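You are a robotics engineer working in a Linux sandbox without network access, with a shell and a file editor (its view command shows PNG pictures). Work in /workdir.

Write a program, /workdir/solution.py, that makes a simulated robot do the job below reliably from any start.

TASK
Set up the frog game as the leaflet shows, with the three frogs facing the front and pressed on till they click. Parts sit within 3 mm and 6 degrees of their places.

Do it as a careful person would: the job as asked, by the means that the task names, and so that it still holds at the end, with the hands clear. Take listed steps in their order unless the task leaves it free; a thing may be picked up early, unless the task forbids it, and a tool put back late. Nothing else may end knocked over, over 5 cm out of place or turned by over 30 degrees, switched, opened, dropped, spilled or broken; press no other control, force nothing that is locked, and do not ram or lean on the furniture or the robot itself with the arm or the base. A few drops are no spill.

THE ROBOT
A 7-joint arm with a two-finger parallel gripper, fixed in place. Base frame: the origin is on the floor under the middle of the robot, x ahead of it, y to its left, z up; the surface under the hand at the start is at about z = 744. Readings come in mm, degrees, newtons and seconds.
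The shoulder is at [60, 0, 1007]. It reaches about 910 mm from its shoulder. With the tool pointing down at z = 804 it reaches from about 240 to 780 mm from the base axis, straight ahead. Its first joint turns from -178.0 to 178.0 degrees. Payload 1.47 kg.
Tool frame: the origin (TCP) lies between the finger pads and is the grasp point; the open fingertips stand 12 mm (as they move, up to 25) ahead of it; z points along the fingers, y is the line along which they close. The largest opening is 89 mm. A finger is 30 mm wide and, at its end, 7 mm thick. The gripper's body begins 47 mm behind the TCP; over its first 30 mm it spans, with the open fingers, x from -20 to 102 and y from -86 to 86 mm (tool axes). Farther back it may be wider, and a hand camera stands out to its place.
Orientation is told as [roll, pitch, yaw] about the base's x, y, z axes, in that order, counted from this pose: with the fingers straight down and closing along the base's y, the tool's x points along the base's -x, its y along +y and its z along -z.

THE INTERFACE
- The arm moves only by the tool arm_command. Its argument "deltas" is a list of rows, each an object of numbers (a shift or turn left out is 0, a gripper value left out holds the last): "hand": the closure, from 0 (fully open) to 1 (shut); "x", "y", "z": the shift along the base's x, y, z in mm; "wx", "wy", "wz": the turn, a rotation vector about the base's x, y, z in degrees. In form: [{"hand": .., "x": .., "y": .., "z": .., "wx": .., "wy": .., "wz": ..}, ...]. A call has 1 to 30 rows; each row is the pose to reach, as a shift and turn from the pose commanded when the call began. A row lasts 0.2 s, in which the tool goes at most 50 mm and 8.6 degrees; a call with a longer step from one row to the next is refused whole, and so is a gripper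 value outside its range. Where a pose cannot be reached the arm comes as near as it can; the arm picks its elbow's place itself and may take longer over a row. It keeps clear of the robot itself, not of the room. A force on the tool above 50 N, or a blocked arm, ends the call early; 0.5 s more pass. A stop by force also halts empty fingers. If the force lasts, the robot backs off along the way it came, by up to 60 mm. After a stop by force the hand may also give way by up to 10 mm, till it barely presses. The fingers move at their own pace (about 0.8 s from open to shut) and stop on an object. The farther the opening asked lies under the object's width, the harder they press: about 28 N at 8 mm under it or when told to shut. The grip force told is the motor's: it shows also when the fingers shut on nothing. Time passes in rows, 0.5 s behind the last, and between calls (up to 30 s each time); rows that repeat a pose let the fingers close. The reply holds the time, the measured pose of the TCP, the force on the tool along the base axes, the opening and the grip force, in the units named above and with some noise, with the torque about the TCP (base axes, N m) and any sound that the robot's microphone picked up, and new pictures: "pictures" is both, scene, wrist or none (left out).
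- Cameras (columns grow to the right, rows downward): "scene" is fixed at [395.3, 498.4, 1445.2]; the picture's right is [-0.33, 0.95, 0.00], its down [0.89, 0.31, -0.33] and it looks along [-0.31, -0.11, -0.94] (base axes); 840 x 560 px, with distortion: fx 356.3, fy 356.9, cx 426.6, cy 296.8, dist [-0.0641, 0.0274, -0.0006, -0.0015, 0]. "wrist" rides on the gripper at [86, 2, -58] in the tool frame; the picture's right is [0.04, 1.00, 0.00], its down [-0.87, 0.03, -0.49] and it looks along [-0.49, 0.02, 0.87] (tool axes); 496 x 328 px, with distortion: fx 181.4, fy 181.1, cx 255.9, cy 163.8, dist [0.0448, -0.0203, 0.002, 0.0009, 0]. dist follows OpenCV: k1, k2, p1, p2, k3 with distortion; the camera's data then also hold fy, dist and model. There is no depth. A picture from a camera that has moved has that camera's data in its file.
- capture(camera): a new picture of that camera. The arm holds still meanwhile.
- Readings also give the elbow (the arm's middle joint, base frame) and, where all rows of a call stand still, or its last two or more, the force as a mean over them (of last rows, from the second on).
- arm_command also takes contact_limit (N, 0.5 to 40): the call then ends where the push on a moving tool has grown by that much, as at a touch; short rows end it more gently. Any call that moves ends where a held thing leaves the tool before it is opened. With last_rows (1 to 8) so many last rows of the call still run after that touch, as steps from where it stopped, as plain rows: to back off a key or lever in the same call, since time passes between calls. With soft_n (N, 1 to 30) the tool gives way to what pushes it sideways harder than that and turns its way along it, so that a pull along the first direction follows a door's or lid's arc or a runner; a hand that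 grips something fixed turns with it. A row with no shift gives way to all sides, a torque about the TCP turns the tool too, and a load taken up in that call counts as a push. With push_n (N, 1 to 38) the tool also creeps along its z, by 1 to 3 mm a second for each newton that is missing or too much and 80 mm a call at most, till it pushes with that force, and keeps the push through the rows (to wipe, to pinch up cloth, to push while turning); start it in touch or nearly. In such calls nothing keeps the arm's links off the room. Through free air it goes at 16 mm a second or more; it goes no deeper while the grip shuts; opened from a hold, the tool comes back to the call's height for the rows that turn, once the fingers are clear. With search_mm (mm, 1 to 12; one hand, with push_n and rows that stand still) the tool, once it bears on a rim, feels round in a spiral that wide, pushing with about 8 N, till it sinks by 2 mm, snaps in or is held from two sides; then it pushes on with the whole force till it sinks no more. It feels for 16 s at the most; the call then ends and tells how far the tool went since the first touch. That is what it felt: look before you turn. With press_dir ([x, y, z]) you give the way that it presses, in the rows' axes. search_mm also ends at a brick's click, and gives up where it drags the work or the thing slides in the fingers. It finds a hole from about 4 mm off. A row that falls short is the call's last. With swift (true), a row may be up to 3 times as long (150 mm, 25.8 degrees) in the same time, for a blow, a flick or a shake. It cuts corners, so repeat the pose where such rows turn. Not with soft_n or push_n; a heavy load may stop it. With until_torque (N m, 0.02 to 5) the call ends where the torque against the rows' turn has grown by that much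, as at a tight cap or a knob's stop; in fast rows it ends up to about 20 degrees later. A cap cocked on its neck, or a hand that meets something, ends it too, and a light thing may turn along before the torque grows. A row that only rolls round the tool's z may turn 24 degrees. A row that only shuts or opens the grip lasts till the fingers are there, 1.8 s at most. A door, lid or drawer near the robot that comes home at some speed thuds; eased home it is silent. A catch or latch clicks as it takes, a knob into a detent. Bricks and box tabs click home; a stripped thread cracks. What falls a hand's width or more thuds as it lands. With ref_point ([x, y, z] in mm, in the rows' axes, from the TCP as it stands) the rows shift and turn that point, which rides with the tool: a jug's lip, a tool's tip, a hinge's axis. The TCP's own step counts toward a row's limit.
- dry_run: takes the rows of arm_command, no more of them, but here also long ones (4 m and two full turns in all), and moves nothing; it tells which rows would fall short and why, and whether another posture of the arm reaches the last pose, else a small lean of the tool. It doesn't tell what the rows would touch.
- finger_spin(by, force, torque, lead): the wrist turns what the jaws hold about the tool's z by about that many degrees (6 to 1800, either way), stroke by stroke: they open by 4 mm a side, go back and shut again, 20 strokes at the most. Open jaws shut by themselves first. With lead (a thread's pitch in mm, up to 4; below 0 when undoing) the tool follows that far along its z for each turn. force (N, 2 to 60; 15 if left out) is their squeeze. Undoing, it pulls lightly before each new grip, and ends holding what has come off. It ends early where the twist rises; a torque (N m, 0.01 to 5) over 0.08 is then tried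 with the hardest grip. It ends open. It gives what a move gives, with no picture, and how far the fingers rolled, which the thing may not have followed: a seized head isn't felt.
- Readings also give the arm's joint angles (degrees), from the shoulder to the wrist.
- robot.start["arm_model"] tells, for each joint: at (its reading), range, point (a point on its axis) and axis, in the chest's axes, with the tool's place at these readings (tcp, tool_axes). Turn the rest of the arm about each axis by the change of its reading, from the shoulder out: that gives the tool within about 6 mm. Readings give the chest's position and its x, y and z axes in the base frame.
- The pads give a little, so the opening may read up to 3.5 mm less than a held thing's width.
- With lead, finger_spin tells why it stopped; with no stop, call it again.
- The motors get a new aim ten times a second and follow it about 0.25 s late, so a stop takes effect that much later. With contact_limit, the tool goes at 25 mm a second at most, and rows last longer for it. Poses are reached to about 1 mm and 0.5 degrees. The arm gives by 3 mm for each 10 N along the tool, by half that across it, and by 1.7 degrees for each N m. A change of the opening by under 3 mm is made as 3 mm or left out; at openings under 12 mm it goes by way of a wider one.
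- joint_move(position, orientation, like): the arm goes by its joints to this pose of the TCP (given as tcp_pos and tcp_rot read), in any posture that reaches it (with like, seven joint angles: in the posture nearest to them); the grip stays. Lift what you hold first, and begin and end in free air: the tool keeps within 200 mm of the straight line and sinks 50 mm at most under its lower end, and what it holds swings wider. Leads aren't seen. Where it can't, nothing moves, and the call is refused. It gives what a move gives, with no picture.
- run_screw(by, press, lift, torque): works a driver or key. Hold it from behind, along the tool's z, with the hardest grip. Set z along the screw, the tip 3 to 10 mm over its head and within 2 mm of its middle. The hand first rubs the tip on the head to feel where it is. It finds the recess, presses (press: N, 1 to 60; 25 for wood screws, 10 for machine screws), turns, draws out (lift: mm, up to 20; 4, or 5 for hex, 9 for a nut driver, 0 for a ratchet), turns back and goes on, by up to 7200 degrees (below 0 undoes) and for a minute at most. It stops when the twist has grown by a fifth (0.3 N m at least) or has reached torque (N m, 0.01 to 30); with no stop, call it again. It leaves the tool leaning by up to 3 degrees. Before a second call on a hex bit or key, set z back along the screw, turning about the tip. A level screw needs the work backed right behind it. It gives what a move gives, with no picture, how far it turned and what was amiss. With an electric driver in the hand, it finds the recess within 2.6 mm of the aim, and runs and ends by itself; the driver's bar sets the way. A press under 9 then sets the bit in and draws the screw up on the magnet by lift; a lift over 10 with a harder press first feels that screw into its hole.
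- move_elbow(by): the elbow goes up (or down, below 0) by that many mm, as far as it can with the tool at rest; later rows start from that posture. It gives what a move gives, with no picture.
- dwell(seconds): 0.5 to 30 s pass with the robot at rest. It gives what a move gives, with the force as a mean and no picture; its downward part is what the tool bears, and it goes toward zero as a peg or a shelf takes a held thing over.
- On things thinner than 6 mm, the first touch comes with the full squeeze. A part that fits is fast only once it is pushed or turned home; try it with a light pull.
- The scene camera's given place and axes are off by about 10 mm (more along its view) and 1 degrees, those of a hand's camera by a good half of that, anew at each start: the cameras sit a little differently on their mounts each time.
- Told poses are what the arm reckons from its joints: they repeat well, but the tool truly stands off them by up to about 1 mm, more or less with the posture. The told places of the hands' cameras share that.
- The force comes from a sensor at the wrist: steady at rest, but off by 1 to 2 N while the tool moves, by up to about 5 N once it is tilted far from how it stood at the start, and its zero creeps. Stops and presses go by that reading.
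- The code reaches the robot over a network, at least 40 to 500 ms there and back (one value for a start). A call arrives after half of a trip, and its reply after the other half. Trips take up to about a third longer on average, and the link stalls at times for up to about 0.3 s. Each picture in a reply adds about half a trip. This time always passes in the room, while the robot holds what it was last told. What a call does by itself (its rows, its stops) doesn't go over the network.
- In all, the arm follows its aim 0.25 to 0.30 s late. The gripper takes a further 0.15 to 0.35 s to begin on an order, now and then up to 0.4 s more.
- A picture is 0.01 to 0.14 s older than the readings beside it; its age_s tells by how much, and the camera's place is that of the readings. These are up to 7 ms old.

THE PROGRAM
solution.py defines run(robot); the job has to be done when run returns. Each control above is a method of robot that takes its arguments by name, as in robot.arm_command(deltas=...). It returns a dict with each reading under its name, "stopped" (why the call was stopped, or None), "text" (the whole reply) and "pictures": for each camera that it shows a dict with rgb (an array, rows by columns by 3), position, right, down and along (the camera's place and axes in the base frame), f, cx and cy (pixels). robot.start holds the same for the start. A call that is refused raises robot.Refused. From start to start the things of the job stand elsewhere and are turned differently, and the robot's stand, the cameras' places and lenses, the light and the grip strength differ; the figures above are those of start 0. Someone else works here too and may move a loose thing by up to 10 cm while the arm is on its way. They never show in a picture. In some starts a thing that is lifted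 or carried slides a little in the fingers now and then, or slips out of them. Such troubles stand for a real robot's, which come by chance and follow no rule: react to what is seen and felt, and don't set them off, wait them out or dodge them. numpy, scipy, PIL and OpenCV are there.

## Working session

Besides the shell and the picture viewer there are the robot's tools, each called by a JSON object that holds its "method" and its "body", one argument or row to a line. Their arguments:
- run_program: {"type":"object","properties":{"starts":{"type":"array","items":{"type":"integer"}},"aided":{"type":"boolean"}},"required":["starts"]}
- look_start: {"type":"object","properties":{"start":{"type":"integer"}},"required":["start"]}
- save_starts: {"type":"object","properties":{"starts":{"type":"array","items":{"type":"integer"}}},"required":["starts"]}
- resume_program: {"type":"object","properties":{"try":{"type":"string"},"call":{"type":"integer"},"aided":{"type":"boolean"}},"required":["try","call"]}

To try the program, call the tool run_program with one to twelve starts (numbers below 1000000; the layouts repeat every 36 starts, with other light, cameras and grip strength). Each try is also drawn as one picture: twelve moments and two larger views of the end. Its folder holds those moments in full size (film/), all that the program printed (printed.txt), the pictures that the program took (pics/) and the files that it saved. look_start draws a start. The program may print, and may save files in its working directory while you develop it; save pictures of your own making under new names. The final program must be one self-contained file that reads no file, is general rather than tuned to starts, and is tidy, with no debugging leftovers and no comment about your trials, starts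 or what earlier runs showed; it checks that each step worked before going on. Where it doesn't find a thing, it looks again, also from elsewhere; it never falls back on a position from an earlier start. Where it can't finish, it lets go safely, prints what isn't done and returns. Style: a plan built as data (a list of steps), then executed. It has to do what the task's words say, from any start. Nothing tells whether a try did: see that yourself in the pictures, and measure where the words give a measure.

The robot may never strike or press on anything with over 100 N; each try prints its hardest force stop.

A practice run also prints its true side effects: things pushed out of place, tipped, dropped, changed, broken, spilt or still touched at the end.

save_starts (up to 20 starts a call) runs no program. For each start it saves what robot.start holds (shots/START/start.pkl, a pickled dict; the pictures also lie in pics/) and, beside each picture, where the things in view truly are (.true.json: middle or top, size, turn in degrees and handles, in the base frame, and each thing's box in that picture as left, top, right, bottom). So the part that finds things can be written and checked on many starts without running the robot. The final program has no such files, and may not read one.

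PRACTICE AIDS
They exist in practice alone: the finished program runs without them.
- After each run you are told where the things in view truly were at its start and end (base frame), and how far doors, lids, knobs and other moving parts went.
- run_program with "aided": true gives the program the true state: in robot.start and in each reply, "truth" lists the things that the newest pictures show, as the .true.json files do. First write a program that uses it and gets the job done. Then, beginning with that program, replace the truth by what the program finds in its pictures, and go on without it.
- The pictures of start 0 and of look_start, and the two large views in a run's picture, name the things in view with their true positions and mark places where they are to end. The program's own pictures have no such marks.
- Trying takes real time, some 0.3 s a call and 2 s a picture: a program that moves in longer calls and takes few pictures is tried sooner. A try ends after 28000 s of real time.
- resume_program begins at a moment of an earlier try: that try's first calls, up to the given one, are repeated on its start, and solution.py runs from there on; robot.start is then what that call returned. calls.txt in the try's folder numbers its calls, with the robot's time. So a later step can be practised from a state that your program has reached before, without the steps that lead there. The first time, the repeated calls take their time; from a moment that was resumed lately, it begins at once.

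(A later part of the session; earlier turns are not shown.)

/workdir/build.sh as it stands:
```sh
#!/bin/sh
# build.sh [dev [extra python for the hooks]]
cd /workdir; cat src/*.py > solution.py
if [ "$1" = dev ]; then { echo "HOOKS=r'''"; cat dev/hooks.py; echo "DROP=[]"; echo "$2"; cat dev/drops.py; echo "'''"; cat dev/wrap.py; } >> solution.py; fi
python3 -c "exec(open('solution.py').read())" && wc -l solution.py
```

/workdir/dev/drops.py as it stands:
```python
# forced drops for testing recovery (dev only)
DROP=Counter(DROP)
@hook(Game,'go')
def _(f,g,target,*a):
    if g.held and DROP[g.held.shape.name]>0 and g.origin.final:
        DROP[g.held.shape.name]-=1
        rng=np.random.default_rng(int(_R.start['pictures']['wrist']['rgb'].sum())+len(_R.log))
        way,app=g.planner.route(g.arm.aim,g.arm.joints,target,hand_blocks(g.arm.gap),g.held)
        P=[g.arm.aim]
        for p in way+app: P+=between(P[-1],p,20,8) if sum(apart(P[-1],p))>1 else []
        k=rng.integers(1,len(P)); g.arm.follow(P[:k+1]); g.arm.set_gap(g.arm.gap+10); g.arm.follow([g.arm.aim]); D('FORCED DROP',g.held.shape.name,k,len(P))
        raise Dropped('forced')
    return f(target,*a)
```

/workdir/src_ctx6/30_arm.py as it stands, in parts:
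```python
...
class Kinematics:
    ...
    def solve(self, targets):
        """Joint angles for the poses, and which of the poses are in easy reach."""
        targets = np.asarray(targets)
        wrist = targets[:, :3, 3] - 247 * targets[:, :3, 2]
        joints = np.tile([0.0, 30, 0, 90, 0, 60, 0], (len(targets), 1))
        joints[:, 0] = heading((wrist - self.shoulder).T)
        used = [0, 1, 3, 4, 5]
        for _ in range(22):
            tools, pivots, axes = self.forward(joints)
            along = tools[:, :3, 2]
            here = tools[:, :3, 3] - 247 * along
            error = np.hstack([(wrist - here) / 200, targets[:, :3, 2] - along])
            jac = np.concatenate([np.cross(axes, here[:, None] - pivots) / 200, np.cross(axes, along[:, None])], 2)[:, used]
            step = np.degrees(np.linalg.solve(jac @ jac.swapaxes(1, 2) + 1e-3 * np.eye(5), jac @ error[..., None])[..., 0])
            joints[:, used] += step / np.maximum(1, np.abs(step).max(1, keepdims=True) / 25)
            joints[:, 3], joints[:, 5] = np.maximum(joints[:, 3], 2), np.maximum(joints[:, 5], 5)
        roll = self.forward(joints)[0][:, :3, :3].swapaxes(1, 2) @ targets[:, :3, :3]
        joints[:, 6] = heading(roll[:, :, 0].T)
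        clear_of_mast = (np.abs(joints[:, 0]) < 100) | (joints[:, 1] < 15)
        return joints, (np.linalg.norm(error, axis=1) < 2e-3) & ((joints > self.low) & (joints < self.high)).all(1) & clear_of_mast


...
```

{"method": "run_program", "body": {
  "starts": [172],
  "aided": true
}}

```text
start 172: the program ran to its end; ended at 104 s after 40 calls; force stops 0; side effects: none; picture: runs/025_start172/film.png
truly, at the start (base frame, mm): yellow back board middle [442.0, 552.0, 800.0], turned 157.0 degrees; blue side board middle [466.0, 603.0, 781.0], turned -23.0 degrees; blue side board middle [488.0, 656.0, 781.0], turned -23.0 degrees; red paddle wheel middle [511.0, 75.0, 745.0], turned 99.0 degrees; white arch middle [439.0, -80.0, 767.0], turned 109.0 degrees; white arch middle [484.0, -64.0, 767.0], turned 109.0 degrees; gold throwing ring middle [721.0, -66.0, 736.0], turned 88.0 degrees; gold throwing ring middle [373.0, 67.0, 736.0], turned 179.0 degrees; silver throwing ring middle [308.0, 292.0, 736.0], turned 58.0 degrees; silver throwing ring middle [584.0, -182.0, 736.0], turned 72.0 degrees; large gold frog middle [576.0, 94.0, 754.0], turned 76.0 degrees; small green frog middle [661.0, -6.0, 755.0], turned -127.0 degrees; small green frog middle [585.0, -32.0, 755.0], turned -36.0 degrees; arch holder middle [461.0, -72.0, 741.0], turned -71.0 degrees; frog game base middle [463.0, 296.0, 783.0], turned -85.0 degrees
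truly, at the end (base frame, mm): yellow back board middle [442.0, 552.0, 800.0], turned 157.0 degrees; blue side board middle [466.0, 603.0, 781.0], turned -23.0 degrees; blue side board middle [488.0, 656.0, 781.0], turned -23.0 degrees; red paddle wheel middle [511.0, 75.0, 745.0], turned 99.0 degrees; white arch middle [439.0, -80.0, 767.0], turned 109.0 degrees; white arch middle [484.0, -64.0, 767.0], turned 109.0 degrees; gold throwing ring middle [721.0, -66.0, 736.0], turned 88.0 degrees; gold throwing ring middle [373.0, 67.0, 736.0], turned 179.0 degrees; silver throwing ring middle [308.0, 292.0, 736.0], turned 58.0 degrees; silver throwing ring middle [584.0, -182.0, 736.0], turned 72.0 degrees; large gold frog middle [576.0, 94.0, 754.0], turned 76.0 degrees; small green frog middle [661.0, -6.0, 755.0], turned -127.0 degrees; small green frog middle [585.0, -32.0, 755.0], turned -36.0 degrees; slotted board holder middle [464.0, 604.0, 741.0], turned -113.0 degrees
450 950 az 119 [174.  -5. -54. 123.] out of reach
550 950 az 124 [92. 20. 36. 99.] 
640 950 az 112 [107.  36.   8.  70.] ed (arm near the robot's body)
690 920 az 111 [106.  51.   9.  49.] ed (arm near the robot's body)
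705 810 az 111 [107.  61.  10.  49.] ed (arm near the robot's body)
660 810 az 124 [108.  50.  24.  74.] 
600 810 az 124 [103.  38.  25.  95.] 
500 810 az 124 [ 99.  20.  26. 121.]
```

```bash
cd /workdir && python3 - <<'E'
from dev.ed import sub
sub('src/30_arm.py',('(np.abs(joints[:, 0]) < 100)','(np.abs(joints[:, 0]) < 107)'))
E
python3 - <<'E'
import pickle
S=pickle.load(open('dev/scenes2.pkl','rb')); del S[26]; pickle.dump(S,open('dev/scenes2.pkl','wb'))
E
python3 -m dev.mk_scenes | tail -1; timeout 300 python3 -m dev.t_haul 0 31 24 30 35 | cut -d']' -f2-
```

```text
[0, 1, 2, 3, 4, 5, 6, 7, 8, 9, 10, 11, 12, 13, 14, 15, 16, 17, 18, 19, 20, 21, 22, 23, 24, 25, 26, 27, 28, 29, 30, 31, 32, 33, 34, 35]
 HAUL [-10. -17.] 14 grip 0.3 (1.0s) | 2y(0>0) (1s) | 3y(0>0) (3s) | 5y(15>15) (2s)
 HAUL [  3. -20.] 21 grip 0.7 (1.1s) | 2y(0>0) (1s) | 4y(0>0) (3s) | 6y(15>15) (3s)
 HAUL [-29. -24.] 7 grip 0.2 (0.8s) | 2y(0>0) (0s) | 2y(0>0) (3s) | 4y(15>15) (3s)
 HAUL [  7. -37.] 14 grip 0.1 (1.0s) | 2y(0>0) (0s) | 4y(0>0) (5s) | 4y(15>15) (3s)
 | 2y(0>0) (0s) | 3y(0>0) (0s) | 4y(15>15) (1s)
```

```bash
cd /workdir && python3 lg.py 024/151 024/155 024/167 024/172 024/173 024/176 024/177 024/179 024/149 024/152 | grep -v 'pick cost\|== \|hunt g[or][le][de]n* frog.* 0\.[4-9]' | cut -c1-118
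```

```text
##### 024_start151
[172] refit/follow_up gold frog [-0.1 0.1 -0.7 0.9 -0.1 -0. ] 0.35 <err [3.4 2.1] top-3.0 y0.0 t92/99>
[175] refit/pick gold frog [-0.2 0.6 -0.9 -0.2 0. 0. ] 0.38 <err [2.9 3. ] top1.5 y0.0 t102/99>
[257] LEVEL [9]
[338] 5 row 6: touch F [-0.5, -2.6, 0.5]
[339] SEARCH [-0.6, -3.1, -2.9] F [1.4, -0.3, 6.7]
[339] let go: off [-2.3 -0.2 -2.4 0.1 -1.6 0.2] F [ 1.4 -0.3 6.7]
[346] CARRY base [ 2. -1. 0. -0. 0. 0.3]
[408] 5 row 6: touch F [0.9, 0.3, -0.4]
[423] CARRY board holder [-27.8 -23.5 0.1 0.1 -0.1 20.2]
[451] CARRY base [-1.3 -0.8 -0. 0. 0. -0.1]
[514] wheel tilt [5]
[514] END real 1707s cpu 142s 
##### 024_start155
[68] 5 row 4: touch F [-0.4, -0.4, 0.4]
[96] refit/pick green frog [-0.1 0.3 1. -0.1 -0. -0. ] 0.14 <err [21. 70.8] top-1.2 y0.0 t91/91>
[96] TROUBLE the green frog has moved
[103] refit/follow_up green frog [-0. 0.2 -0.6 0. -0. 0. ] 0.02 <err [20.9 72.1] top-0.1 y0.0 t91/90>
[212] LEVEL [9]
[330] HOLD True [-1.2 0. -1.9 0. 0.2 -0. ] <err [0.7 2. ] top0.7 y0.0 t1/1>
[374] CARRY board holder [-21.6 -30.4 0.8 0.2 -0.1 20.6]
[453] 5 row 5: touch F [0.6, 0.2, 0.7]
[468] wheel tilt [2]
[468] END real 1269s cpu 110s 
##### 024_start167
[143] 9 row 2: the held thing left the tool F [0.1, -0.5, 1.5]
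[143] TROUBLE it slipped out of the fingers
[143] let go: off [ 0. 0.1 21.3 0. 0. 0. ] F [ 0.1 -0.5 1.5]
[216] row 8: the held thing left the tool thud F [0.4, -0.4, 0.3]
[216] TROUBLE it slipped out of the fingers
[216] let go: off [ 0.2 -0.4 127.1 0. 0. 0. ] F [ 0.4 -0.4 0.3]
[309] LEVEL [10]
[357] fit/check_hold 1 [ 0.3 -0.3 -0.7 0. -0.1 0. ] 0.80 <err [0.2 0.2] top5.1 y0.0 t0/2>
[360] FEEL -6.5
[467] CARRY board holder [-19.5 -30. 1.3 0.5 -0.1 13.5]
[490] SEARCH [0.2, -0.9, -1.2] F [-10.5, 5.5, 5.8]
[490] let go: off [-0.1 -0.2 -1.1 0.2 0.6 -1.8] F [-10.5 5.5 5.8]
[491] OOR F [-0.4, -0.5, 0.3]
[522] SEARCH [-1.1, 1.0, -1.3] F [1.2, -10.1, 10.1]
[522] let go: off [ 1.6 0.2 -1.5 -1.6 0.2 0.2] F [ 1.2 -10.1 10.1]
[548] SEARCH [0.0, 0.8, -0.9] F [5.3, 2.1, 5.9]
[548] let go: off [ 2.1 -0.3 -1.3 -0.9 -0.1 -1. ] F [5.3 2.1 5.9]
[563] wheel tilt [7]
[563] END real 1742s cpu 138s 
##### 024_start172
[75] refit/follow_up green frog [-0.1 0.5 -0. -0. -0. 0. ] 0.01 <err [74. 4.2] top-0.9 y-2.1 t0/0>
[136] row 29: the held thing left the tool thud F [0.7, 0.7, 0.6]
[136] TROUBLE it slipped out of the fingers
[136] let go: off [ -0.1 -0.3 120.8 0. 0. 0. ] F [0.7 0.7 0.6]
[194] row 6: the held thing left the tool F [0.4, 0.2, 0.7]
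[194] TROUBLE it slipped out of the fingers
[194] let go: off [ 1. 0.6 111.3 0. 0. 0. ] F [0.4 0.2 0.7]
[223] hunt gold frog [621. -64. 751.] yaw-154 up 0.39 <err [0.7 1.6] top-0.8 y0.6 t0/0>
[282] LEVEL [8]
[292] LEVEL [22]
[302] LEVEL [22]
[312] LEVEL [27]
[471] CARRY board holder [ 4.7 37. 0.2 -0.3 -0.3 20.5]
[525] SEARCH [-0.1, 0.2, -0.7] F [5.9, -1.3, 3.8]
[525] let go: off [ 1.8 0. -0.8 -0. -0.5 -1.8] F [ 5.9 -1.3 3.8]
[552] SEARCH [-1.0, -1.2, -1.4] F [0.0, 3.3, 8.1]
[552] let go: off [ 1. -1.3 -1.6 0.1 -0.7 2.6] F [0. 3.3 8.1]
[568] wheel tilt [9]
[568] END real 1713s cpu 135s 
##### 024_start173
[192] LEVEL [9]
[302] row 6: the held thing left the tool F [-0.2, -0.1, -0.5]
[302] TROUBLE it slipped out of the fingers
[302] let go: off [ -0.2 0.2 120.4 0. 0. 0. ] F [-0.2 -0.1 -0.5]
[333] hunt gold ring [474. 170. 750.] yaw14 up 0.93 <err [-0.1 -0.7] top0.5 y0.0 t0/0>
[446] FEEL -8.7
[465] wheel tilt [2]
[465] END real 1233s cpu 115s 
##### 024_start176
[231] refit/follow_up gold frog [ 0.3 -0.4 0.1 -0. 0. 0. ] 0.35 <err [-0.5 0.4] top-1.5 y0.3 t0/0>
[268] LEVEL [5]
[509] wheel tilt [3]
[509] END real 1518s cpu 139s 
##### 024_start177
[50] fit/check_hold 1 [ 0.3 -0.1 -0.4 -0.1 -0. -0. ] 0.35 <err [-1.4 0.8] top5.5 y-0.2 t0/0>
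[50] HOLD True [ 0.5 -0.7 -4.8 -0.2 0. 0. ] <err [-1. 0.1] top0.8 y-0.2 t0/0>
[147] refit/follow_up gold frog [0.1 0.6 0.1 0. 0. 0.2] 0.36 <err [-0.1 0.8] top-0.8 y1.1 t0/0>
[182] LEVEL [9]
[229] FEEL -2.9
[235] SEARCH [0.0, -0.9, -2.0] F [0.8, -0.9, 8.1]
[235] let go: off [ 1.5 0.7 -2.1 1.3 -0.2 -1.7] F [ 0.8 -0.9 8.1]
[347] 9 row 3: the held thing left the tool F [0.0, 0.5, 0.5]
[347] TROUBLE it slipped out of the fingers
[347] let go: off [-0.1 0.1 34.1 0. 0. 0. ] F [0. 0.5 0.5]
[378] hunt back board [ 42. 569. 810.] yaw31 up 0.55 <err [-1. 0.3] top0.6 y-0.4 t0/0>
[398] 5 row 7: touch F [-1.3, 0.0, 0.6]
[453] SEARCH [-0.1, 0.9, -1.4] F [-3.0, -6.4, 10.7]
[453] let go: off [ 1.5 0.3 -1.2 -0.1 0.5 -0.8] F [-3. -6.4 10.7]
[468] wheel tilt [4]
[468] END real 1416s cpu 107s 
##### 024_start179
[145] refit/follow_up gold frog [-0.1 -1.7 0.9 0.6 -0.1 -0.1] 0.35 <err [2.4 2.7] top-2.4 y0.0 t91/99>
[190] SEARCH [-0.6, -0.1, -0.1] F [-10.1, -5.6, 8.8]
[190] let go: off [ 0. -1.3 0.8 -0.6 -0.1 0.1] F [-10.1 -5.6 8.8]
[228] 5 row 2: touch F [0.5, 0.0, -0.4]
[228] TROUBLE the hand was held up (stopped in row 2: the force on the tool changed by as much as was asked)
[256] 5 row 5: touch F [-0.5, -0.4, 0.6]
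[262] LEVEL [8]
[385] 5 row 12: touch F [0.0, -0.6, 0.6]
[426] CARRY base [-0.9 -1.3 -0. 0. 0. -0.1]
[434] SEARCH [0.8, -0.2, -0.8] F [-7.9, 4.1, 5.6]
[434] let go: off [-0.3 -0.6 -0.7 0.3 -0.5 2.6] F [-7.9 4.1 5.6]
[467] CARRY base [ 1.7 0.2 -0. -0. 0. -0.1]
[492] let go: off [ 3.3 0.8 -0.2 0.3 -0.6 0.2] F [0.8 0.4 1.1]
[498] CARRY base [-1.6 -0. 0. -0. 0. 0. ]
[506] wheel tilt [9]
[506] END real 1687s cpu 143s 
##### 024_start149
[200] LEVEL [0]
[409] SEARCH [-0.5, 0.5, -1.3] F [3.2, -5.5, 8.3]
[409] let go: off [ 2.1 0.4 -1.6 -0.7 -0.4 -3. ] F [ 3.2 -5.5 8.3]
[410] OOR F [0.1, 1.0, -0.3]
[453] wheel tilt [3]
[453] END real 1376s cpu 113s 
##### 024_start152
[46] row 6: the held thing left the tool F [0.0, 0.3, -0.2]
[46] TROUBLE it slipped out of the fingers
[46] let go: off [126.3 -0.6 -2.7 0. 0. 0. ] F [ 0. 0.3 -0.2]
[148] refit/follow_up green frog [-0. 0.1 -0.7 0. 0.2 0. ] 0.83 <err [-0.8 0.5] top-3.7 y0.0 t84/85>
[151] refit/pick green frog [-0.2 0. -0.1 -0. 0.1 0. ] 0.95 <err [-1. 0.3] top-3.7 y0.0 t84/85>
[157] fit/check_hold 1 [-0.1 -0.3 -0.6 0.1 -0. -0. ] 0.84 <err [0.3 0.1] top-3.7 y0.0 t84/85>
[164] refit/follow_up green frog [ 1. 0.1 -0.6 0. -0. 0. ] 0.96 <err [-0.4 -0.4] top-3.6 y0.0 t84/85>
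[167] refit/pick green frog [ 0.1 0.1 -0.6 0. -0.1 -0. ] 0.96 <err [-0.3 0.3] top-3.6 y0.0 t84/85>
[227] fit/check_hold 1 [-0. 0.1 -0.6 0.9 0. -0. ] 0.39 <err [ 0.8 -0.2] top1.5 y0.3 t0/3>
[227] HOLD False [0. 0. 0. 0. 0. 0.] <err [ 0.8 -0.2] top1.5 y0.3 t0/3>
[227] TROUBLE the gold frog has shifted in the fingers
[231] let go: off [-0.3 0.3 4.8 -0.2 0. 0.2] F [-0.3 0. -2. ]
[298] LEVEL [9]
[324] FEEL -5.4
[398] row 7: the held thing left the tool F [-0.8, 0.1, 0.3]
[398] TROUBLE it slipped out of the fingers
[398] let go: off [ 1.2 0.2 116.8 0. 0. 0. ] F [-0.8 0.1 0.3]
[427] hunt silver ring [643. 477. 739.] yaw149 up 0.89 <err [0.6 0. ] top-1.0 y0.0 t0/0>
[508] fit/check_hold 1 [ 0.1 0.5 -0.2 -0.1 -0.7 -0.1] 0.47 <err [-0.1 -0.2] top10.9 y0.0 t0/1>
[508] HOLD True [ 0.7 -0.1 -10.1 0. -0.6 -0.1] <err [-0.2 -0.1] top1.9 y-0.1 t1/1>
[574] let go: off [ 3.5 -0.1 -0.4 -0.5 -0.6 0.1] F [-0.2 -1. 1.2]
[588] wheel tilt [3]
[588] END real 1687s cpu 152s 
```

```bash
cd /workdir && ./build.sh dev
```

```text
1902 solution.py
```

{"method": "run_program", "body": {
  "starts": [180,211,158,159,161,163,164,168,169,170,174,178],
  "aided": true
}}

```text
start 180: the program ran to its end; ended at 1313 s after 523 calls; force stops 0; side effects: none; picture: runs/026_start180/film.png
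truly, at the start (base frame, mm): yellow back board middle [42.0, 652.0, 813.0], turned -144.0 degrees; blue side board middle [10.0, 698.0, 793.0], turned 36.0 degrees; blue side board middle [-24.0, 744.0, 793.0], turned 36.0 degrees; red paddle wheel middle [449.0, 122.0, 757.0], turned -60.0 degrees; white arch middle [383.0, 251.0, 780.0], turned 139.0 degrees; white arch middle [414.0, 286.0, 780.0], turned 139.0 degrees; gold throwing ring middle [276.0, 291.0, 748.0], turned -178.0 degrees; gold throwing ring middle [311.0, 192.0, 748.0], turned -132.0 degrees; silver throwing ring middle [489.0, 163.0, 748.0], turned -66.0 degrees; silver throwing ring middle [630.0, 490.0, 748.0], turned -150.0 degrees; large gold frog middle [433.0, 384.0, 766.0], turned -85.0 degrees; small green frog middle [506.0, 306.0, 767.0], turned -90.0 degrees; small green frog middle [574.0, 206.0, 761.0], turned -142.0 degrees; arch holder middle [399.0, 269.0, 753.0], turned -41.0 degrees; frog game base middle [229.0, 504.0, 796.0], turned -47.0 degrees; leaflet middle [439.0, 642.0, 870.0], turned -45.0 degrees
truly, at the end (base frame, mm): yellow back board middle [302.0, 572.0, 862.0], turned -47.0 degrees; blue side board middle [139.0, 616.0, 842.0], turned 43.0 degrees; blue side board middle [335.0, 407.0, 842.0], turned 43.0 degrees; red paddle wheel middle [200.0, 477.0, 838.0], turned 133.0 degrees; white arch middle [161.0, 541.0, 829.0], turned -47.0 degrees; white arch middle [262.0, 434.0, 829.0], turned -47.0 degrees; gold throwing ring middle [87.0, 520.0, 827.0], turned -45.0 degrees; gold throwing ring middle [86.0, 521.0, 817.0], turned -75.0 degrees; silver throwing ring middle [237.0, 361.0, 817.0], turned -37.0 degrees; silver throwing ring middle [238.0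, 361.0, 827.0], turned -107.0 degrees; large gold frog middle [262.0, 535.0, 843.0], turned -47.0 degrees; small green frog middle [210.0, 596.0, 836.0], turned -48.0 degrees; small green frog middle [320.0, 479.0, 836.0], turned -47.0 degrees; frog game base middle [229.0, 504.0, 796.0], turned -47.0 degrees; arch holder middle [398.0, 268.0, 753.0], turned -41.0 degrees; slotted board holder middle [1.0, 682.0, 753.0], turned -42.0 degrees
green frog on the right: the green frog has moved
paddle wheel in its cradle: the hand was held up (stopped in row 2: the force on the tool changed by as much as was asked)
The game is set up.

start 211: the program ran to its end; ended at 1145 s after 489 calls; force stops 0; side effects: none; picture: runs/026_start211/film.png
truly, at the start (base frame, mm): yellow back board middle [2.0, 683.0, 804.0], turned -132.0 degrees; blue side board middle [-40.0, 723.0, 785.0], turned 48.0 degrees; blue side board middle [-83.0, 761.0, 785.0], turned 48.0 degrees; red paddle wheel middle [132.0, 380.0, 749.0], turned 66.0 degrees; white arch middle [441.0, 230.0, 771.0], turned 106.0 degrees; white arch middle [487.0, 243.0, 771.0], turned 106.0 degrees; gold throwing ring middle [526.0, 145.0, 739.0], turned 119.0 degrees; gold throwing ring middle [626.0, 237.0, 739.0], turned -132.0 degrees; silver throwing ring middle [215.0, 312.0, 739.0], turned 132.0 degrees; silver throwing ring middle [409.0, 451.0, 739.0], turned -46.0 degrees; large gold frog middle [525.0, 493.0, 756.0], turned 113.0 degrees; small green frog middle [369.0, 374.0, 759.0], turned -25.0 degrees; small green frog middle [598.0, 366.0, 759.0], turned 1.0 degrees; frog game base middle [204.0, 527.0, 787.0], turned -31.0 degrees; slotted board holder middle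 [-41.0, 721.0, 744.0], turned -42.0 degrees
truly, at the end (base frame, mm): yellow back board middle [256.0, 614.0, 854.0], turned -31.0 degrees; blue side board middle [86.0, 612.0, 834.0], turned 59.0 degrees; blue side board middle [334.0, 463.0, 834.0], turned 59.0 degrees; red paddle wheel middle [183.0, 493.0, 830.0], turned -31.0 degrees; white arch middle [127.0, 544.0, 821.0], turned 149.0 degrees; white arch middle [255.0, 468.0, 821.0], turned 149.0 degrees; gold throwing ring middle [60.0, 505.0, 819.0], turned 130.0 degrees; gold throwing ring middle [60.0, 505.0, 809.0], turned -70.0 degrees; silver throwing ring middle [251.0, 390.0, 819.0], turned -2.0 degrees; silver throwing ring middle [251.0, 390.0, 809.0], turned 46.0 degrees; large gold frog middle [227.0, 566.0, 835.0], turned -31.0 degrees; small green frog middle [299.0, 528.0, 828.0], turned -32.0 degrees; small green frog middle [160.0, 612.0, 828.0], turned -31.0 degrees; frog game base middle [204.0, 527.0, 787.0], turned -31.0 degrees
green frog on the right: the green frog is not where it was
The game is set up.

start 158: the program ran to its end; ended at 1116 s after 453 calls; force stops 0; side effects: rana arch0 on the floor; picture: runs/026_start158/film.png
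truly, at the start (base frame, mm): yellow back board middle [125.0, 703.0, 806.0], turned -128.0 degrees; blue side board middle [81.0, 739.0, 787.0], turned 52.0 degrees; blue side board middle [37.0, 774.0, 787.0], turned 52.0 degrees; red paddle wheel middle [192.0, 283.0, 752.0], turned -78.0 degrees; white arch middle [524.0, 135.0, 774.0], turned 150.0 degrees; white arch middle [548.0, 176.0, 774.0], turned 150.0 degrees; gold throwing ring middle [389.0, 107.0, 743.0], turned -82.0 degrees; gold throwing ring middle [633.0, 422.0, 743.0], turned 29.0 degrees; silver throwing ring middle [313.0, 206.0, 743.0], turned 39.0 degrees; silver throwing ring middle [431.0, 516.0, 743.0], turned 10.0 degrees; large gold frog middle [554.0, 379.0, 768.0], turned 128.0 degrees; small green frog middle [432.0, 298.0, 761.0], turned -170.0 degrees; small green frog middle [621.0, 257.0, 761.0], turned -24.0 degrees; arch holder middle [536.0, 155.0, 748.0], turned -30.0 degrees
truly, at the end (base frame, mm): yellow back board middle [125.0, 703.0, 806.0], turned -128.0 degrees; blue side board middle [81.0, 739.0, 787.0], turned 52.0 degrees; blue side board middle [37.0, 774.0, 787.0], turned 52.0 degrees; red paddle wheel middle [246.0, 426.0, 831.0], turned 135.0 degrees; white arch middle [205.0, 488.0, 822.0], turned -45.0 degrees; gold throwing ring middle [389.0, 107.0, 743.0], turned -82.0 degrees; gold throwing ring middle [633.0, 422.0, 743.0], turned 29.0 degrees; silver throwing ring middle [313.0, 206.0, 743.0], turned 39.0 degrees; silver throwing ring middle [431.0, 516.0, 743.0], turned 10.0 degrees; large gold frog middle [306.0, 485.0, 836.0], turned -45.0 degrees; small green frog middle [365.0, 432.0, 829.0], turned -46.0 degrees; small green frog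 middle [253.0, 544.0, 829.0], turned -45.0 degrees; frog game base middle [274.0, 453.0, 789.0], turned -45.0 degrees; slotted board holder middle [80.0, 738.0, 748.0], turned -38.0 degrees
gold frog in the middle: the hand was held up (stopped in row 1: the force on the tool changed by as much as was asked)
gold frog in the middle: the hand was held up (stopped in row 2: the force on the tool changed by as much as was asked)
arch on the left: it slipped out of the fingers
arch on the right: the fingers did not get hold of the arch
arch on the right: the arch is not where it was
arch on the right: no arch is to be seen

start 159: the program ran to its end; ended at 2182 s after 761 calls; force stops 0; side effects: none; picture: runs/026_start159/film.png
truly, at the start (base frame, mm): yellow back board middle [421.0, 514.0, 805.0], turned 172.0 degrees; blue side board middle [431.0, 569.0, 786.0], turned -8.0 degrees; blue side board middle [438.0, 624.0, 786.0], turned -8.0 degrees; red paddle wheel middle [421.0, 34.0, 751.0], turned 80.0 degrees; white arch middle [468.0, -133.0, 773.0], turned 121.0 degrees; white arch middle [508.0, -109.0, 773.0], turned 121.0 degrees; gold throwing ring middle [342.0, 175.0, 742.0], turned -134.0 degrees; gold throwing ring middle [387.0, -238.0, 742.0], turned -151.0 degrees; silver throwing ring middle [372.0, -71.0, 742.0], turned 151.0 degrees; silver throwing ring middle [658.0, -207.0, 742.0], turned 84.0 degrees; large gold frog middle [534.0, 32.0, 760.0], turned -98.0 degrees; small green frog middle [580.0, -32.0, 754.0], turned 129.0 degrees; small green frog middle [726.0, -99.0, 754.0], turned -52.0 degrees; frog game base middle [491.0, 256.0, 788.0], turned -87.0 degrees; slotted board holder middle [429.0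, 569.0, 747.0], turned -98.0 degrees
truly, at the end (base frame, mm): yellow back board middle [589.0, 261.0, 853.0], turned -87.0 degrees; blue side board middle [502.0, 449.0, 741.0], turned 7.0 degrees; blue side board middle [496.0, 397.0, 834.0], turned 3.0 degrees; red paddle wheel middle [452.0, 255.0, 830.0], turned -87.0 degrees; white arch middle [470.0, 183.0, 821.0], turned -87.0 degrees; white arch middle [464.0, 327.0, 821.0], turned -87.0 degrees; gold throwing ring middle [395.0, 360.0, 819.0], turned 114.0 degrees; gold throwing ring middle [396.0, 361.0, 810.0], turned -69.0 degrees; silver throwing ring middle [406.0, 144.0, 819.0], turned -177.0 degrees; silver throwing ring middle [406.0, 145.0, 810.0], turned 120.0 degrees; large gold frog middle [535.0, 259.0, 835.0], turned -88.0 degrees; small green frog middle [543.0, 180.0, 828.0], turned -87.0 degrees; small green frog middle [536.0, 337.0, 828.0], turned -87.0 degrees; slotted board holder middle [413.0, 565.0, 747.0], turned -94.0 degrees; frog game base middle [491.0, 256.0, 788.0], turned -87.0 degrees; leaflet middle [796.0, 208.0, 877.0], turned -87.0 degrees
side board on the left: it slipped out of the fingers
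side board on the right: the side board does not come to sit in its place
side board on the right: the side board does not come to sit in its place
side board on the right: the side board does not come to sit in its place

start 161: the program ran to its end; ended at 1225 s after 516 calls; force stops 0; side effects: none; picture: runs/026_start161/film.png
truly, at the start (base frame, mm): yellow back board middle [184.0, 648.0, 809.0], turned -121.0 degrees; blue side board middle [136.0, 679.0, 789.0], turned 59.0 degrees; blue side board middle [87.0, 709.0, 789.0], turned 59.0 degrees; red paddle wheel middle [382.0, 590.0, 753.0], turned 38.0 degrees; white arch middle [459.0, 84.0, 776.0], turned -50.0 degrees; white arch middle [495.0, 115.0, 776.0], turned 130.0 degrees; gold throwing ring middle [626.0, 146.0, 744.0], turned 141.0 degrees; gold throwing ring middle [374.0, 106.0, 744.0], turned -72.0 degrees; silver throwing ring middle [512.0, 247.0, 744.0], turned 134.0 degrees; silver throwing ring middle [399.0, 153.0, 744.0], turned -142.0 degrees; large gold frog middle [575.0, 326.0, 770.0], turned -41.0 degrees; small green frog middle [564.0, 159.0, 756.0], turned -18.0 degrees; small green frog middle [733.0, 214.0, 756.0], turned -101.0 degrees; frog game base middle [323.0, 400.0, 791.0], turned -10.0 degrees; leaflet middle [570.0, 607.0, 864.0], turned -49.0 degrees; arch holder middle [477.0, 99.0, 749.0], turned -50.0 degrees
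truly, at the end (base frame, mm): yellow back board middle [339.0, 499.0, 858.0], turned 171.0 degrees; blue side board middle [182.0, 435.0, 838.0], turned 80.0 degrees; blue side board middle [467.0, 387.0, 838.0], turned 80.0 degrees; red paddle wheel middle [317.0, 360.0, 834.0], turned -9.0 degrees; white arch middle [246.0, 387.0, 825.0], turned -9.0 degrees; white arch middle [392.0, 363.0, 825.0], turned 171.0 degrees; gold throwing ring middle [199.0, 327.0, 813.0], turned -168.0 degrees; gold throwing ring middle [199.0, 327.0, 823.0], turned -51.0 degrees; silver throwing ring middle [418.0, 290.0, 813.0], turned -178.0 degrees; silver throwing ring middle [418.0, 290.0, 823.0], turned -62.0 degrees; large gold frog middle [331.0, 445.0, 839.0], turned -9.0 degrees; small green frog middle [251.0, 463.0, 832.0], turned -10.0 degrees; small green frog middle [411.0, 436.0, 832.0], turned -10.0 degrees; frog game base middle [323.0, 400.0, 791.0], turned -9.0 degrees; arch holder middle [477.0, 99.0, 749.0], turned -50.0 degrees
green frog on the left: it slipped out of the fingers
green frog on the right: it slipped out of the fingers
The game is set up.

start 163: the program ran to its end; ended at 1276 s after 535 calls; force stops 0; side effects: none; picture: runs/026_start163/film.png
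truly, at the start (base frame, mm): yellow back board middle [103.0, 663.0, 797.0], turned -115.0 degrees; blue side board middle [54.0, 687.0, 778.0], turned 65.0 degrees; blue side board middle [5.0, 710.0, 778.0], turned 65.0 degrees; red paddle wheel middle [372.0, 251.0, 744.0], turned 65.0 degrees; white arch middle [466.0, 316.0, 765.0], turned 153.0 degrees; white arch middle [486.0, 356.0, 765.0], turned 153.0 degrees; gold throwing ring middle [631.0, 324.0, 735.0], turned -142.0 degrees; gold throwing ring middle [711.0, 377.0, 735.0], turned -159.0 degrees; silver throwing ring middle [464.0, 245.0, 735.0], turned -20.0 degrees; silver throwing ring middle [264.0, 344.0, 735.0], turned 99.0 degrees; large gold frog middle [552.0, 449.0, 760.0], turned 2.0 degrees; small green frog middle [628.0, 411.0, 753.0], turned -44.0 degrees; small green frog middle [595.0, 202.0, 747.0], turned 113.0 degrees; frog game base middle [271.0, 515.0, 780.0], turned -31.0 degrees; arch holder middle [476.0, 336.0, 740.0], turned -27.0 degrees
truly, at the end (base frame, mm): yellow back board middle [321.0, 595.0, 844.0], turned -32.0 degrees; blue side board middle [160.0, 595.0, 825.0], turned 58.0 degrees; blue side board middle [394.0, 451.0, 825.0], turned 58.0 degrees; red paddle wheel middle [251.0, 481.0, 821.0], turned 148.0 degrees; white arch middle [199.0, 530.0, 812.0], turned -32.0 degrees; white arch middle [318.0, 457.0, 812.0], turned -32.0 degrees; gold throwing ring middle [135.0, 494.0, 801.0], turned -81.0 degrees; gold throwing ring middle [135.0, 494.0, 810.0], turned -50.0 degrees; silver throwing ring middle [315.0, 384.0, 801.0], turned -19.0 degrees; silver throwing ring middle [315.0, 384.0, 810.0], turned -100.0 degrees; large gold frog middle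 [294.0, 550.0, 826.0], turned -31.0 degrees; small green frog middle [230.0, 594.0, 819.0], turned -33.0 degrees; small green frog middle [362.0, 513.0, 819.0], turned -31.0 degrees; frog game base middle [271.0, 513.0, 780.0], turned -32.0 degrees; arch holder middle [476.0, 336.0, 740.0], turned -27.0 degrees
green frog on the left: it slipped out of the fingers
green frog on the right: the green frog has moved
side board on the right: the hand was held up (stopped in row 2: the force on the tool changed by as much as was asked)
The game is set up.

start 164: the program ran to its end; ended at 1401 s after 588 calls; force stops 0; side effects: none; picture: runs/026_start164/film.png
truly, at the start (base frame, mm): yellow back board middle [80.0, 611.0, 799.0], turned -169.0 degrees; blue side board middle [71.0, 665.0, 780.0], turned 11.0 degrees; blue side board middle [60.0, 719.0, 780.0], turned 11.0 degrees; red paddle wheel middle [554.0, 445.0, 746.0], turned -29.0 degrees; white arch middle [517.0, 178.0, 767.0], turned -20.0 degrees; white arch middle [532.0, 221.0, 767.0], turned 161.0 degrees; gold throwing ring middle [251.0, 282.0, 737.0], turned 141.0 degrees; gold throwing ring middle [433.0, 304.0, 737.0], turned -38.0 degrees; silver throwing ring middle [361.0, 211.0, 737.0], turned -120.0 degrees; silver throwing ring middle [719.0, 172.0, 737.0], turned 76.0 degrees; large gold frog middle [526.0, 383.0, 754.0], turned -55.0 degrees; small green frog middle [639.0, 393.0, 755.0], turned -31.0 degrees; small green frog middle [651.0, 225.0, 749.0], turned -7.0 degrees; arch holder middle [525.0, 199.0, 742.0], turned -19.0 degrees; frog game base middle [300.0, 459.0, 782.0], turned -41.0 degrees
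truly, at the end (base frame, mm): yellow back board middle [364.0, 531.0, 846.0], turned -41.0 degrees; blue side board middle [204.0, 559.0, 827.0], turned 49.0 degrees; blue side board middle [411.0, 376.0, 827.0], turned 49.0 degrees; red paddle wheel middle [274.0, 431.0, 823.0], turned 139.0 degrees; white arch middle [231.0, 488.0, 815.0], turned 139.0 degrees; white arch middle [337.0, 394.0, 815.0], turned -42.0 degrees; gold throwing ring middle [161.0, 463.0, 813.0], turned 26.0 degrees; gold throwing ring middle [162.0, 463.0, 803.0], turned 48.0 degrees; silver throwing ring middle [320.0, 321.0, 813.0], turned -24.0 degrees; silver throwing ring middle [320.0, 322.0, 803.0], turned 129.0 degrees; large gold frog middle [329.0, 491.0, 828.0], turned -42.0 degrees; small green frog middle [273.0, 546.0, 822.0], turned -42.0 degrees; small green frog middle [390.0, 443.0, 822.0], turned -42.0 degrees; frog game base middle [300.0, 459.0, 782.0], turned -41.0 degrees; arch holder middle [525.0, 199.0, 742.0], turned -19.0 degrees
green frog on the right: it slipped out of the fingers
lower gold ring on the left post: the fingers did not get hold of the gold ring
lower silver ring on the right post: it slipped out of the fingers
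The game is set up.

start 168: the program ran to its end; ended at 1237 s after 506 calls; force stops 0; side effects: none; picture: runs/026_start168/film.png
truly, at the start (base frame, mm): yellow back board middle [572.0, 436.0, 820.0], turned 169.0 degrees; blue side board middle [584.0, 493.0, 800.0], turned -11.0 degrees; blue side board middle [595.0, 549.0, 800.0], turned -11.0 degrees; red paddle wheel middle [391.0, 179.0, 764.0], turned -56.0 degrees; white arch middle [506.0, -214.0, 787.0], turned 131.0 degrees; white arch middle [542.0, -182.0, 787.0], turned 131.0 degrees; gold throwing ring middle [389.0, 309.0, 755.0], turned 50.0 degrees; gold throwing ring middle [687.0, -251.0, 755.0], turned 73.0 degrees; silver throwing ring middle [502.0, -58.0, 755.0], turned -164.0 degrees; silver throwing ring middle [444.0, -71.0, 755.0], turned -3.0 degrees; large gold frog middle [647.0, -28.0, 781.0], turned -92.0 degrees; small green frog middle [578.0, -78.0, 767.0], turned 63.0 degrees; small green frog middle [715.0, -182.0, 767.0], turned 151.0 degrees; frog game base middle [559.0, 212.0, 803.0], turned -96.0 degrees; arch holder middle [524.0, -198.0, 760.0], turned -49.0 degrees
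truly, at the end (base frame, mm): yellow back board middle [660.0, 201.0, 870.0], turned -96.0 degrees; blue side board middle [586.0, 355.0, 850.0], turned -6.0 degrees; blue side board middle [555.0, 66.0, 850.0], turned -6.0 degrees; red paddle wheel middle [519.0, 215.0, 845.0], turned -96.0 degrees; white arch middle [542.0, 289.0, 836.0], turned -96.0 degrees; white arch middle [526.0, 140.0, 836.0], turned -96.0 degrees; gold throwing ring middle [478.0, 333.0, 835.0], turned -58.0 degrees; gold throwing ring middle [478.0, 332.0, 825.0], turned 139.0 degrees; silver throwing ring middle [453.0, 110.0, 825.0], turned -172.0 degrees; silver throwing ring middle [454.0, 111.0, 835.0], turned 17.0 degrees; large gold frog middle [605.0, 207.0, 851.0], turned -96.0 degrees; small green frog middle [618.0, 287.0, 844.0], turned -96.0 degrees; small green frog middle [600.0, 125.0, 844.0], turned -96.0 degrees; frog game base middle [559.0, 212.0, 803.0], turned -96.0 degrees; slotted board holder middle [558.0, 471.0, 760.0], turned -95.0 degrees
The game is set up.

start 169: the program ran to its end; ended at 1068 s after 449 calls; force stops 0; side effects: none; picture: runs/026_start169/film.png
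truly, at the start (base frame, mm): yellow back board middle [114.0, 540.0, 807.0], turned -130.0 degrees; blue side board middle [74.0, 576.0, 788.0], turned 50.0 degrees; blue side board middle [32.0, 611.0, 788.0], turned 50.0 degrees; red paddle wheel middle [491.0, 467.0, 754.0], turned -180.0 degrees; white arch middle [498.0, 141.0, 775.0], turned 169.0 degrees; white arch middle [506.0, 185.0, 775.0], turned 169.0 degrees; gold throwing ring middle [581.0, 235.0, 745.0], turned -135.0 degrees; gold throwing ring middle [368.0, 73.0, 745.0], turned 139.0 degrees; silver throwing ring middle [400.0, 114.0, 745.0], turned -149.0 degrees; silver throwing ring middle [483.0, -38.0, 745.0], turned 175.0 degrees; large gold frog middle [498.0, 297.0, 770.0], turned -35.0 degrees; small green frog middle [616.0, 308.0, 757.0], turned -159.0 degrees; small green frog middle [666.0, 69.0, 757.0], turned -107.0 degrees; frog game base middle [298.0, 381.0, 790.0], turned -80.0 degrees; arch holder middle [502.0, 163.0, 750.0], turned -11.0 degrees; slotted board holder middle [72.0, 575.0, 750.0], turned -40.0 degrees
truly, at the end (base frame, mm): yellow back board middle [393.0, 396.0, 854.0], turned -80.0 degrees; blue side board middle [287.0, 518.0, 835.0], turned 10.0 degrees; blue side board middle [332.0, 247.0, 835.0], turned 10.0 degrees; red paddle wheel middle [261.0, 375.0, 831.0], turned -80.0 degrees; white arch middle [287.0, 307.0, 822.0], turned -80.0 degrees; white arch middle [264.0, 447.0, 822.0], turned -80.0 degrees; gold throwing ring middle [194.0, 471.0, 811.0], turned -96.0 degrees; gold throwing ring middle [194.0, 470.0, 821.0], turned 150.0 degrees; silver throwing ring middle [229.0, 263.0, 821.0], turned -107.0 degrees; silver throwing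 ring middle [229.0, 263.0, 811.0], turned -130.0 degrees; large gold frog middle [341.0, 388.0, 836.0], turned -81.0 degrees; small green frog middle [358.0, 313.0, 829.0], turned -81.0 degrees; small green frog middle [333.0, 465.0, 829.0], turned -81.0 degrees; frog game base middle [299.0, 381.0, 790.0], turned -80.0 degrees; slotted board holder middle [72.0, 575.0, 750.0], turned -40.0 degrees
The game is set up.

start 170: the program ran to its end; ended at 1455 s after 558 calls; force stops 0; side effects: none; picture: runs/026_start170/film.png
truly, at the start (base frame, mm): yellow back board middle [167.0, 570.0, 801.0], turned -146.0 degrees; blue side board middle [138.0, 617.0, 782.0], turned 34.0 degrees; blue side board middle [107.0, 664.0, 782.0], turned 34.0 degrees; red paddle wheel middle [625.0, 362.0, 747.0], turned 99.0 degrees; white arch middle [520.0, 187.0, 769.0], turned 113.0 degrees; white arch middle [563.0, 205.0, 769.0], turned 113.0 degrees; gold throwing ring middle [437.0, 258.0, 738.0], turned -47.0 degrees; gold throwing ring middle [426.0, 134.0, 738.0], turned 56.0 degrees; silver throwing ring middle [473.0, 62.0, 738.0], turned -113.0 degrees; silver throwing ring middle [277.0, 234.0, 738.0], turned 174.0 degrees; large gold frog middle [557.0, 418.0, 763.0], turned -22.0 degrees; small green frog middle [508.0, 308.0, 756.0], turned -97.0 degrees; small green frog middle [649.0, 22.0, 750.0], turned -2.0 degrees; frog game base middle [329.0, 429.0, 784.0], turned -50.0 degrees; arch holder middle [541.0, 196.0, 743.0], turned -67.0 degrees
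truly, at the end (base frame, mm): yellow back board middle [403.0, 491.0, 849.0], turned -50.0 degrees; blue side board middle [427.0, 329.0, 829.0], turned 40.0 degrees; blue side board middle [247.0, 542.0, 829.0], turned 40.0 degrees; red paddle wheel middle [299.0, 403.0, 825.0], turned 130.0 degrees; white arch middle [264.0, 468.0, 816.0], turned -50.0 degrees; white arch middle [356.0, 358.0, 816.0], turned -50.0 degrees; gold throwing ring middle [191.0, 452.0, 805.0], turned 69.0 degrees; gold throwing ring middle [191.0, 452.0, 815.0], turned 109.0 degrees; silver throwing ring middle [329.0, 288.0, 805.0], turned -67.0 degrees; silver throwing ring middle [329.0, 289.0, 815.0], turned 19.0 degrees; large gold frog middle [362.0, 457.0, 830.0], turned -49.0 degrees; small green frog middle [315.0, 520.0, 823.0], turned -50.0 degrees; small green frog middle [416.0, 399.0, 823.0], turned -49.0 degrees; frog game base middle [328.0, 428.0, 784.0], turned -50.0 degrees; arch holder middle [541.0, 197.0, 743.0], turned -67.0 degrees
green frog on the left: the hand was held up (stopped in row 2: the force on the tool changed by as much as was asked)
gold frog in the middle: there is no clear way
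gold frog in the middle: it slipped out of the fingers
back board: the hand was held up (stopped in row 2: the force on the tool changed by as much as was asked)
The game is set up.

start 174: the program ran to its end; ended at 1287 s after 552 calls; force stops 0; side effects: none; picture: runs/026_start174/film.png
truly, at the start (base frame, mm): yellow back board middle [115.0, 687.0, 808.0], turned -145.0 degrees; blue side board middle [85.0, 733.0, 789.0], turned 35.0 degrees; blue side board middle [54.0, 778.0, 789.0], turned 35.0 degrees; red paddle wheel middle [288.0, 336.0, 754.0], turned -178.0 degrees; white arch middle [586.0, 177.0, 776.0], turned 132.0 degrees; white arch middle [620.0, 208.0, 776.0], turned 132.0 degrees; gold throwing ring middle [470.0, 347.0, 746.0], turned -118.0 degrees; gold throwing ring middle [621.0, 537.0, 746.0], turned 164.0 degrees; silver throwing ring middle [532.0, 164.0, 746.0], turned -105.0 degrees; silver throwing ring middle [585.0, 324.0, 746.0], turned 167.0 degrees; large gold frog middle [658.0, 382.0, 770.0], turned -59.0 degrees; small green frog middle [585.0, 415.0, 764.0], turned -19.0 degrees; small green frog middle [696.0, 321.0, 764.0], turned 44.0 degrees; frog game base middle [346.0, 513.0, 791.0], turned -4.0 degrees
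truly, at the end (base frame, mm): yellow back board middle [352.0, 610.0, 855.0], turned 176.0 degrees; blue side board middle [208.0, 534.0, 836.0], turned 86.0 degrees; blue side board middle [485.0, 516.0, 836.0], turned 86.0 degrees; red paddle wheel middle [344.0, 475.0, 832.0], turned 176.0 degrees; white arch middle [274.0, 494.0, 823.0], turned 176.0 degrees; white arch middle [416.0, 485.0, 823.0], turned 176.0 degrees; gold throwing ring middle [235.0, 431.0, 812.0], turned 15.0 degrees; gold throwing ring middle [234.0, 431.0, 821.0], turned -132.0 degrees; silver throwing ring middle [447.0, 417.0, 821.0], turned -104.0 degrees; silver throwing ring middle [446.0, 418.0, 812.0], turned -180.0 degrees; large gold frog middle [349.0, 557.0, 837.0], turned -4.0 degrees; small green frog middle [427.0, 556.0, 830.0], turned -4.0 degrees; small green frog middle [272.0, 566.0, 830.0], turned -4.0 degrees; frog game base middle [346.0, 513.0, 791.0], turned -4.0 degrees
green frog on the left: it slipped out of the fingers
gold frog in the middle: it slipped out of the fingers
lower gold ring on the left post: it slipped out of the fingers
The game is set up.

start 178: the program ran to its end; ended at 1265 s after 516 calls; force stops 0; side effects: none; picture: runs/026_start178/film.png
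truly, at the start (base frame, mm): yellow back board middle [177.0, 587.0, 813.0], turned -152.0 degrees; blue side board middle [152.0, 639.0, 793.0], turned 28.0 degrees; blue side board middle [125.0, 690.0, 793.0], turned 28.0 degrees; red paddle wheel middle [654.0, 316.0, 757.0], turned 27.0 degrees; white arch middle [493.0, 117.0, 779.0], turned 153.0 degrees; white arch middle [515.0, 159.0, 779.0], turned 153.0 degrees; gold throwing ring middle [491.0, -14.0, 747.0], turned 6.0 degrees; gold throwing ring middle [303.0, 168.0, 747.0], turned -106.0 degrees; silver throwing ring middle [398.0, 104.0, 747.0], turned 133.0 degrees; silver throwing ring middle [215.0, 251.0, 747.0], turned 89.0 degrees; large gold frog middle [555.0, 273.0, 766.0], turned -42.0 degrees; small green frog middle [620.0, 183.0, 760.0], turned -133.0 degrees; small green frog middle [711.0, 211.0, 760.0], turned 87.0 degrees; frog game base middle [329.0, 383.0, 795.0], turned -33.0 degrees; slotted board holder middle [150.0, 638.0, 752.0], turned -62.0 degrees
truly, at the end (base frame, mm): yellow back board middle [385.0, 467.0, 863.0], turned 147.0 degrees; blue side board middle [457.0, 313.0, 843.0], turned 57.0 degrees; blue side board middle [213.0, 472.0, 843.0], turned 57.0 degrees; red paddle wheel middle [308.0, 349.0, 838.0], turned -33.0 degrees; white arch middle [253.0, 402.0, 829.0], turned -33.0 degrees; white arch middle [378.0, 320.0, 829.0], turned 147.0 degrees; gold throwing ring middle [185.0, 365.0, 817.0], turned 78.0 degrees; gold throwing ring middle [185.0, 365.0, 827.0], turned -21.0 degrees; silver throwing ring middle [372.0, 243.0, 817.0], turned -169.0 degrees; silver throwing ring middle [372.0, 243.0, 827.0], turned -75.0 degrees; large gold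 frog middle [354.0, 421.0, 844.0], turned -34.0 degrees; small green frog middle [288.0, 469.0, 837.0], turned -34.0 degrees; small green frog middle [425.0, 380.0, 837.0], turned -33.0 degrees; frog game base middle [329.0, 382.0, 795.0], turned -33.0 degrees; arch holder middle [504.0, 138.0, 752.0], turned -27.0 degrees
lower silver ring on the right post: the fingers did not get hold of the silver ring
The game is set up.
```

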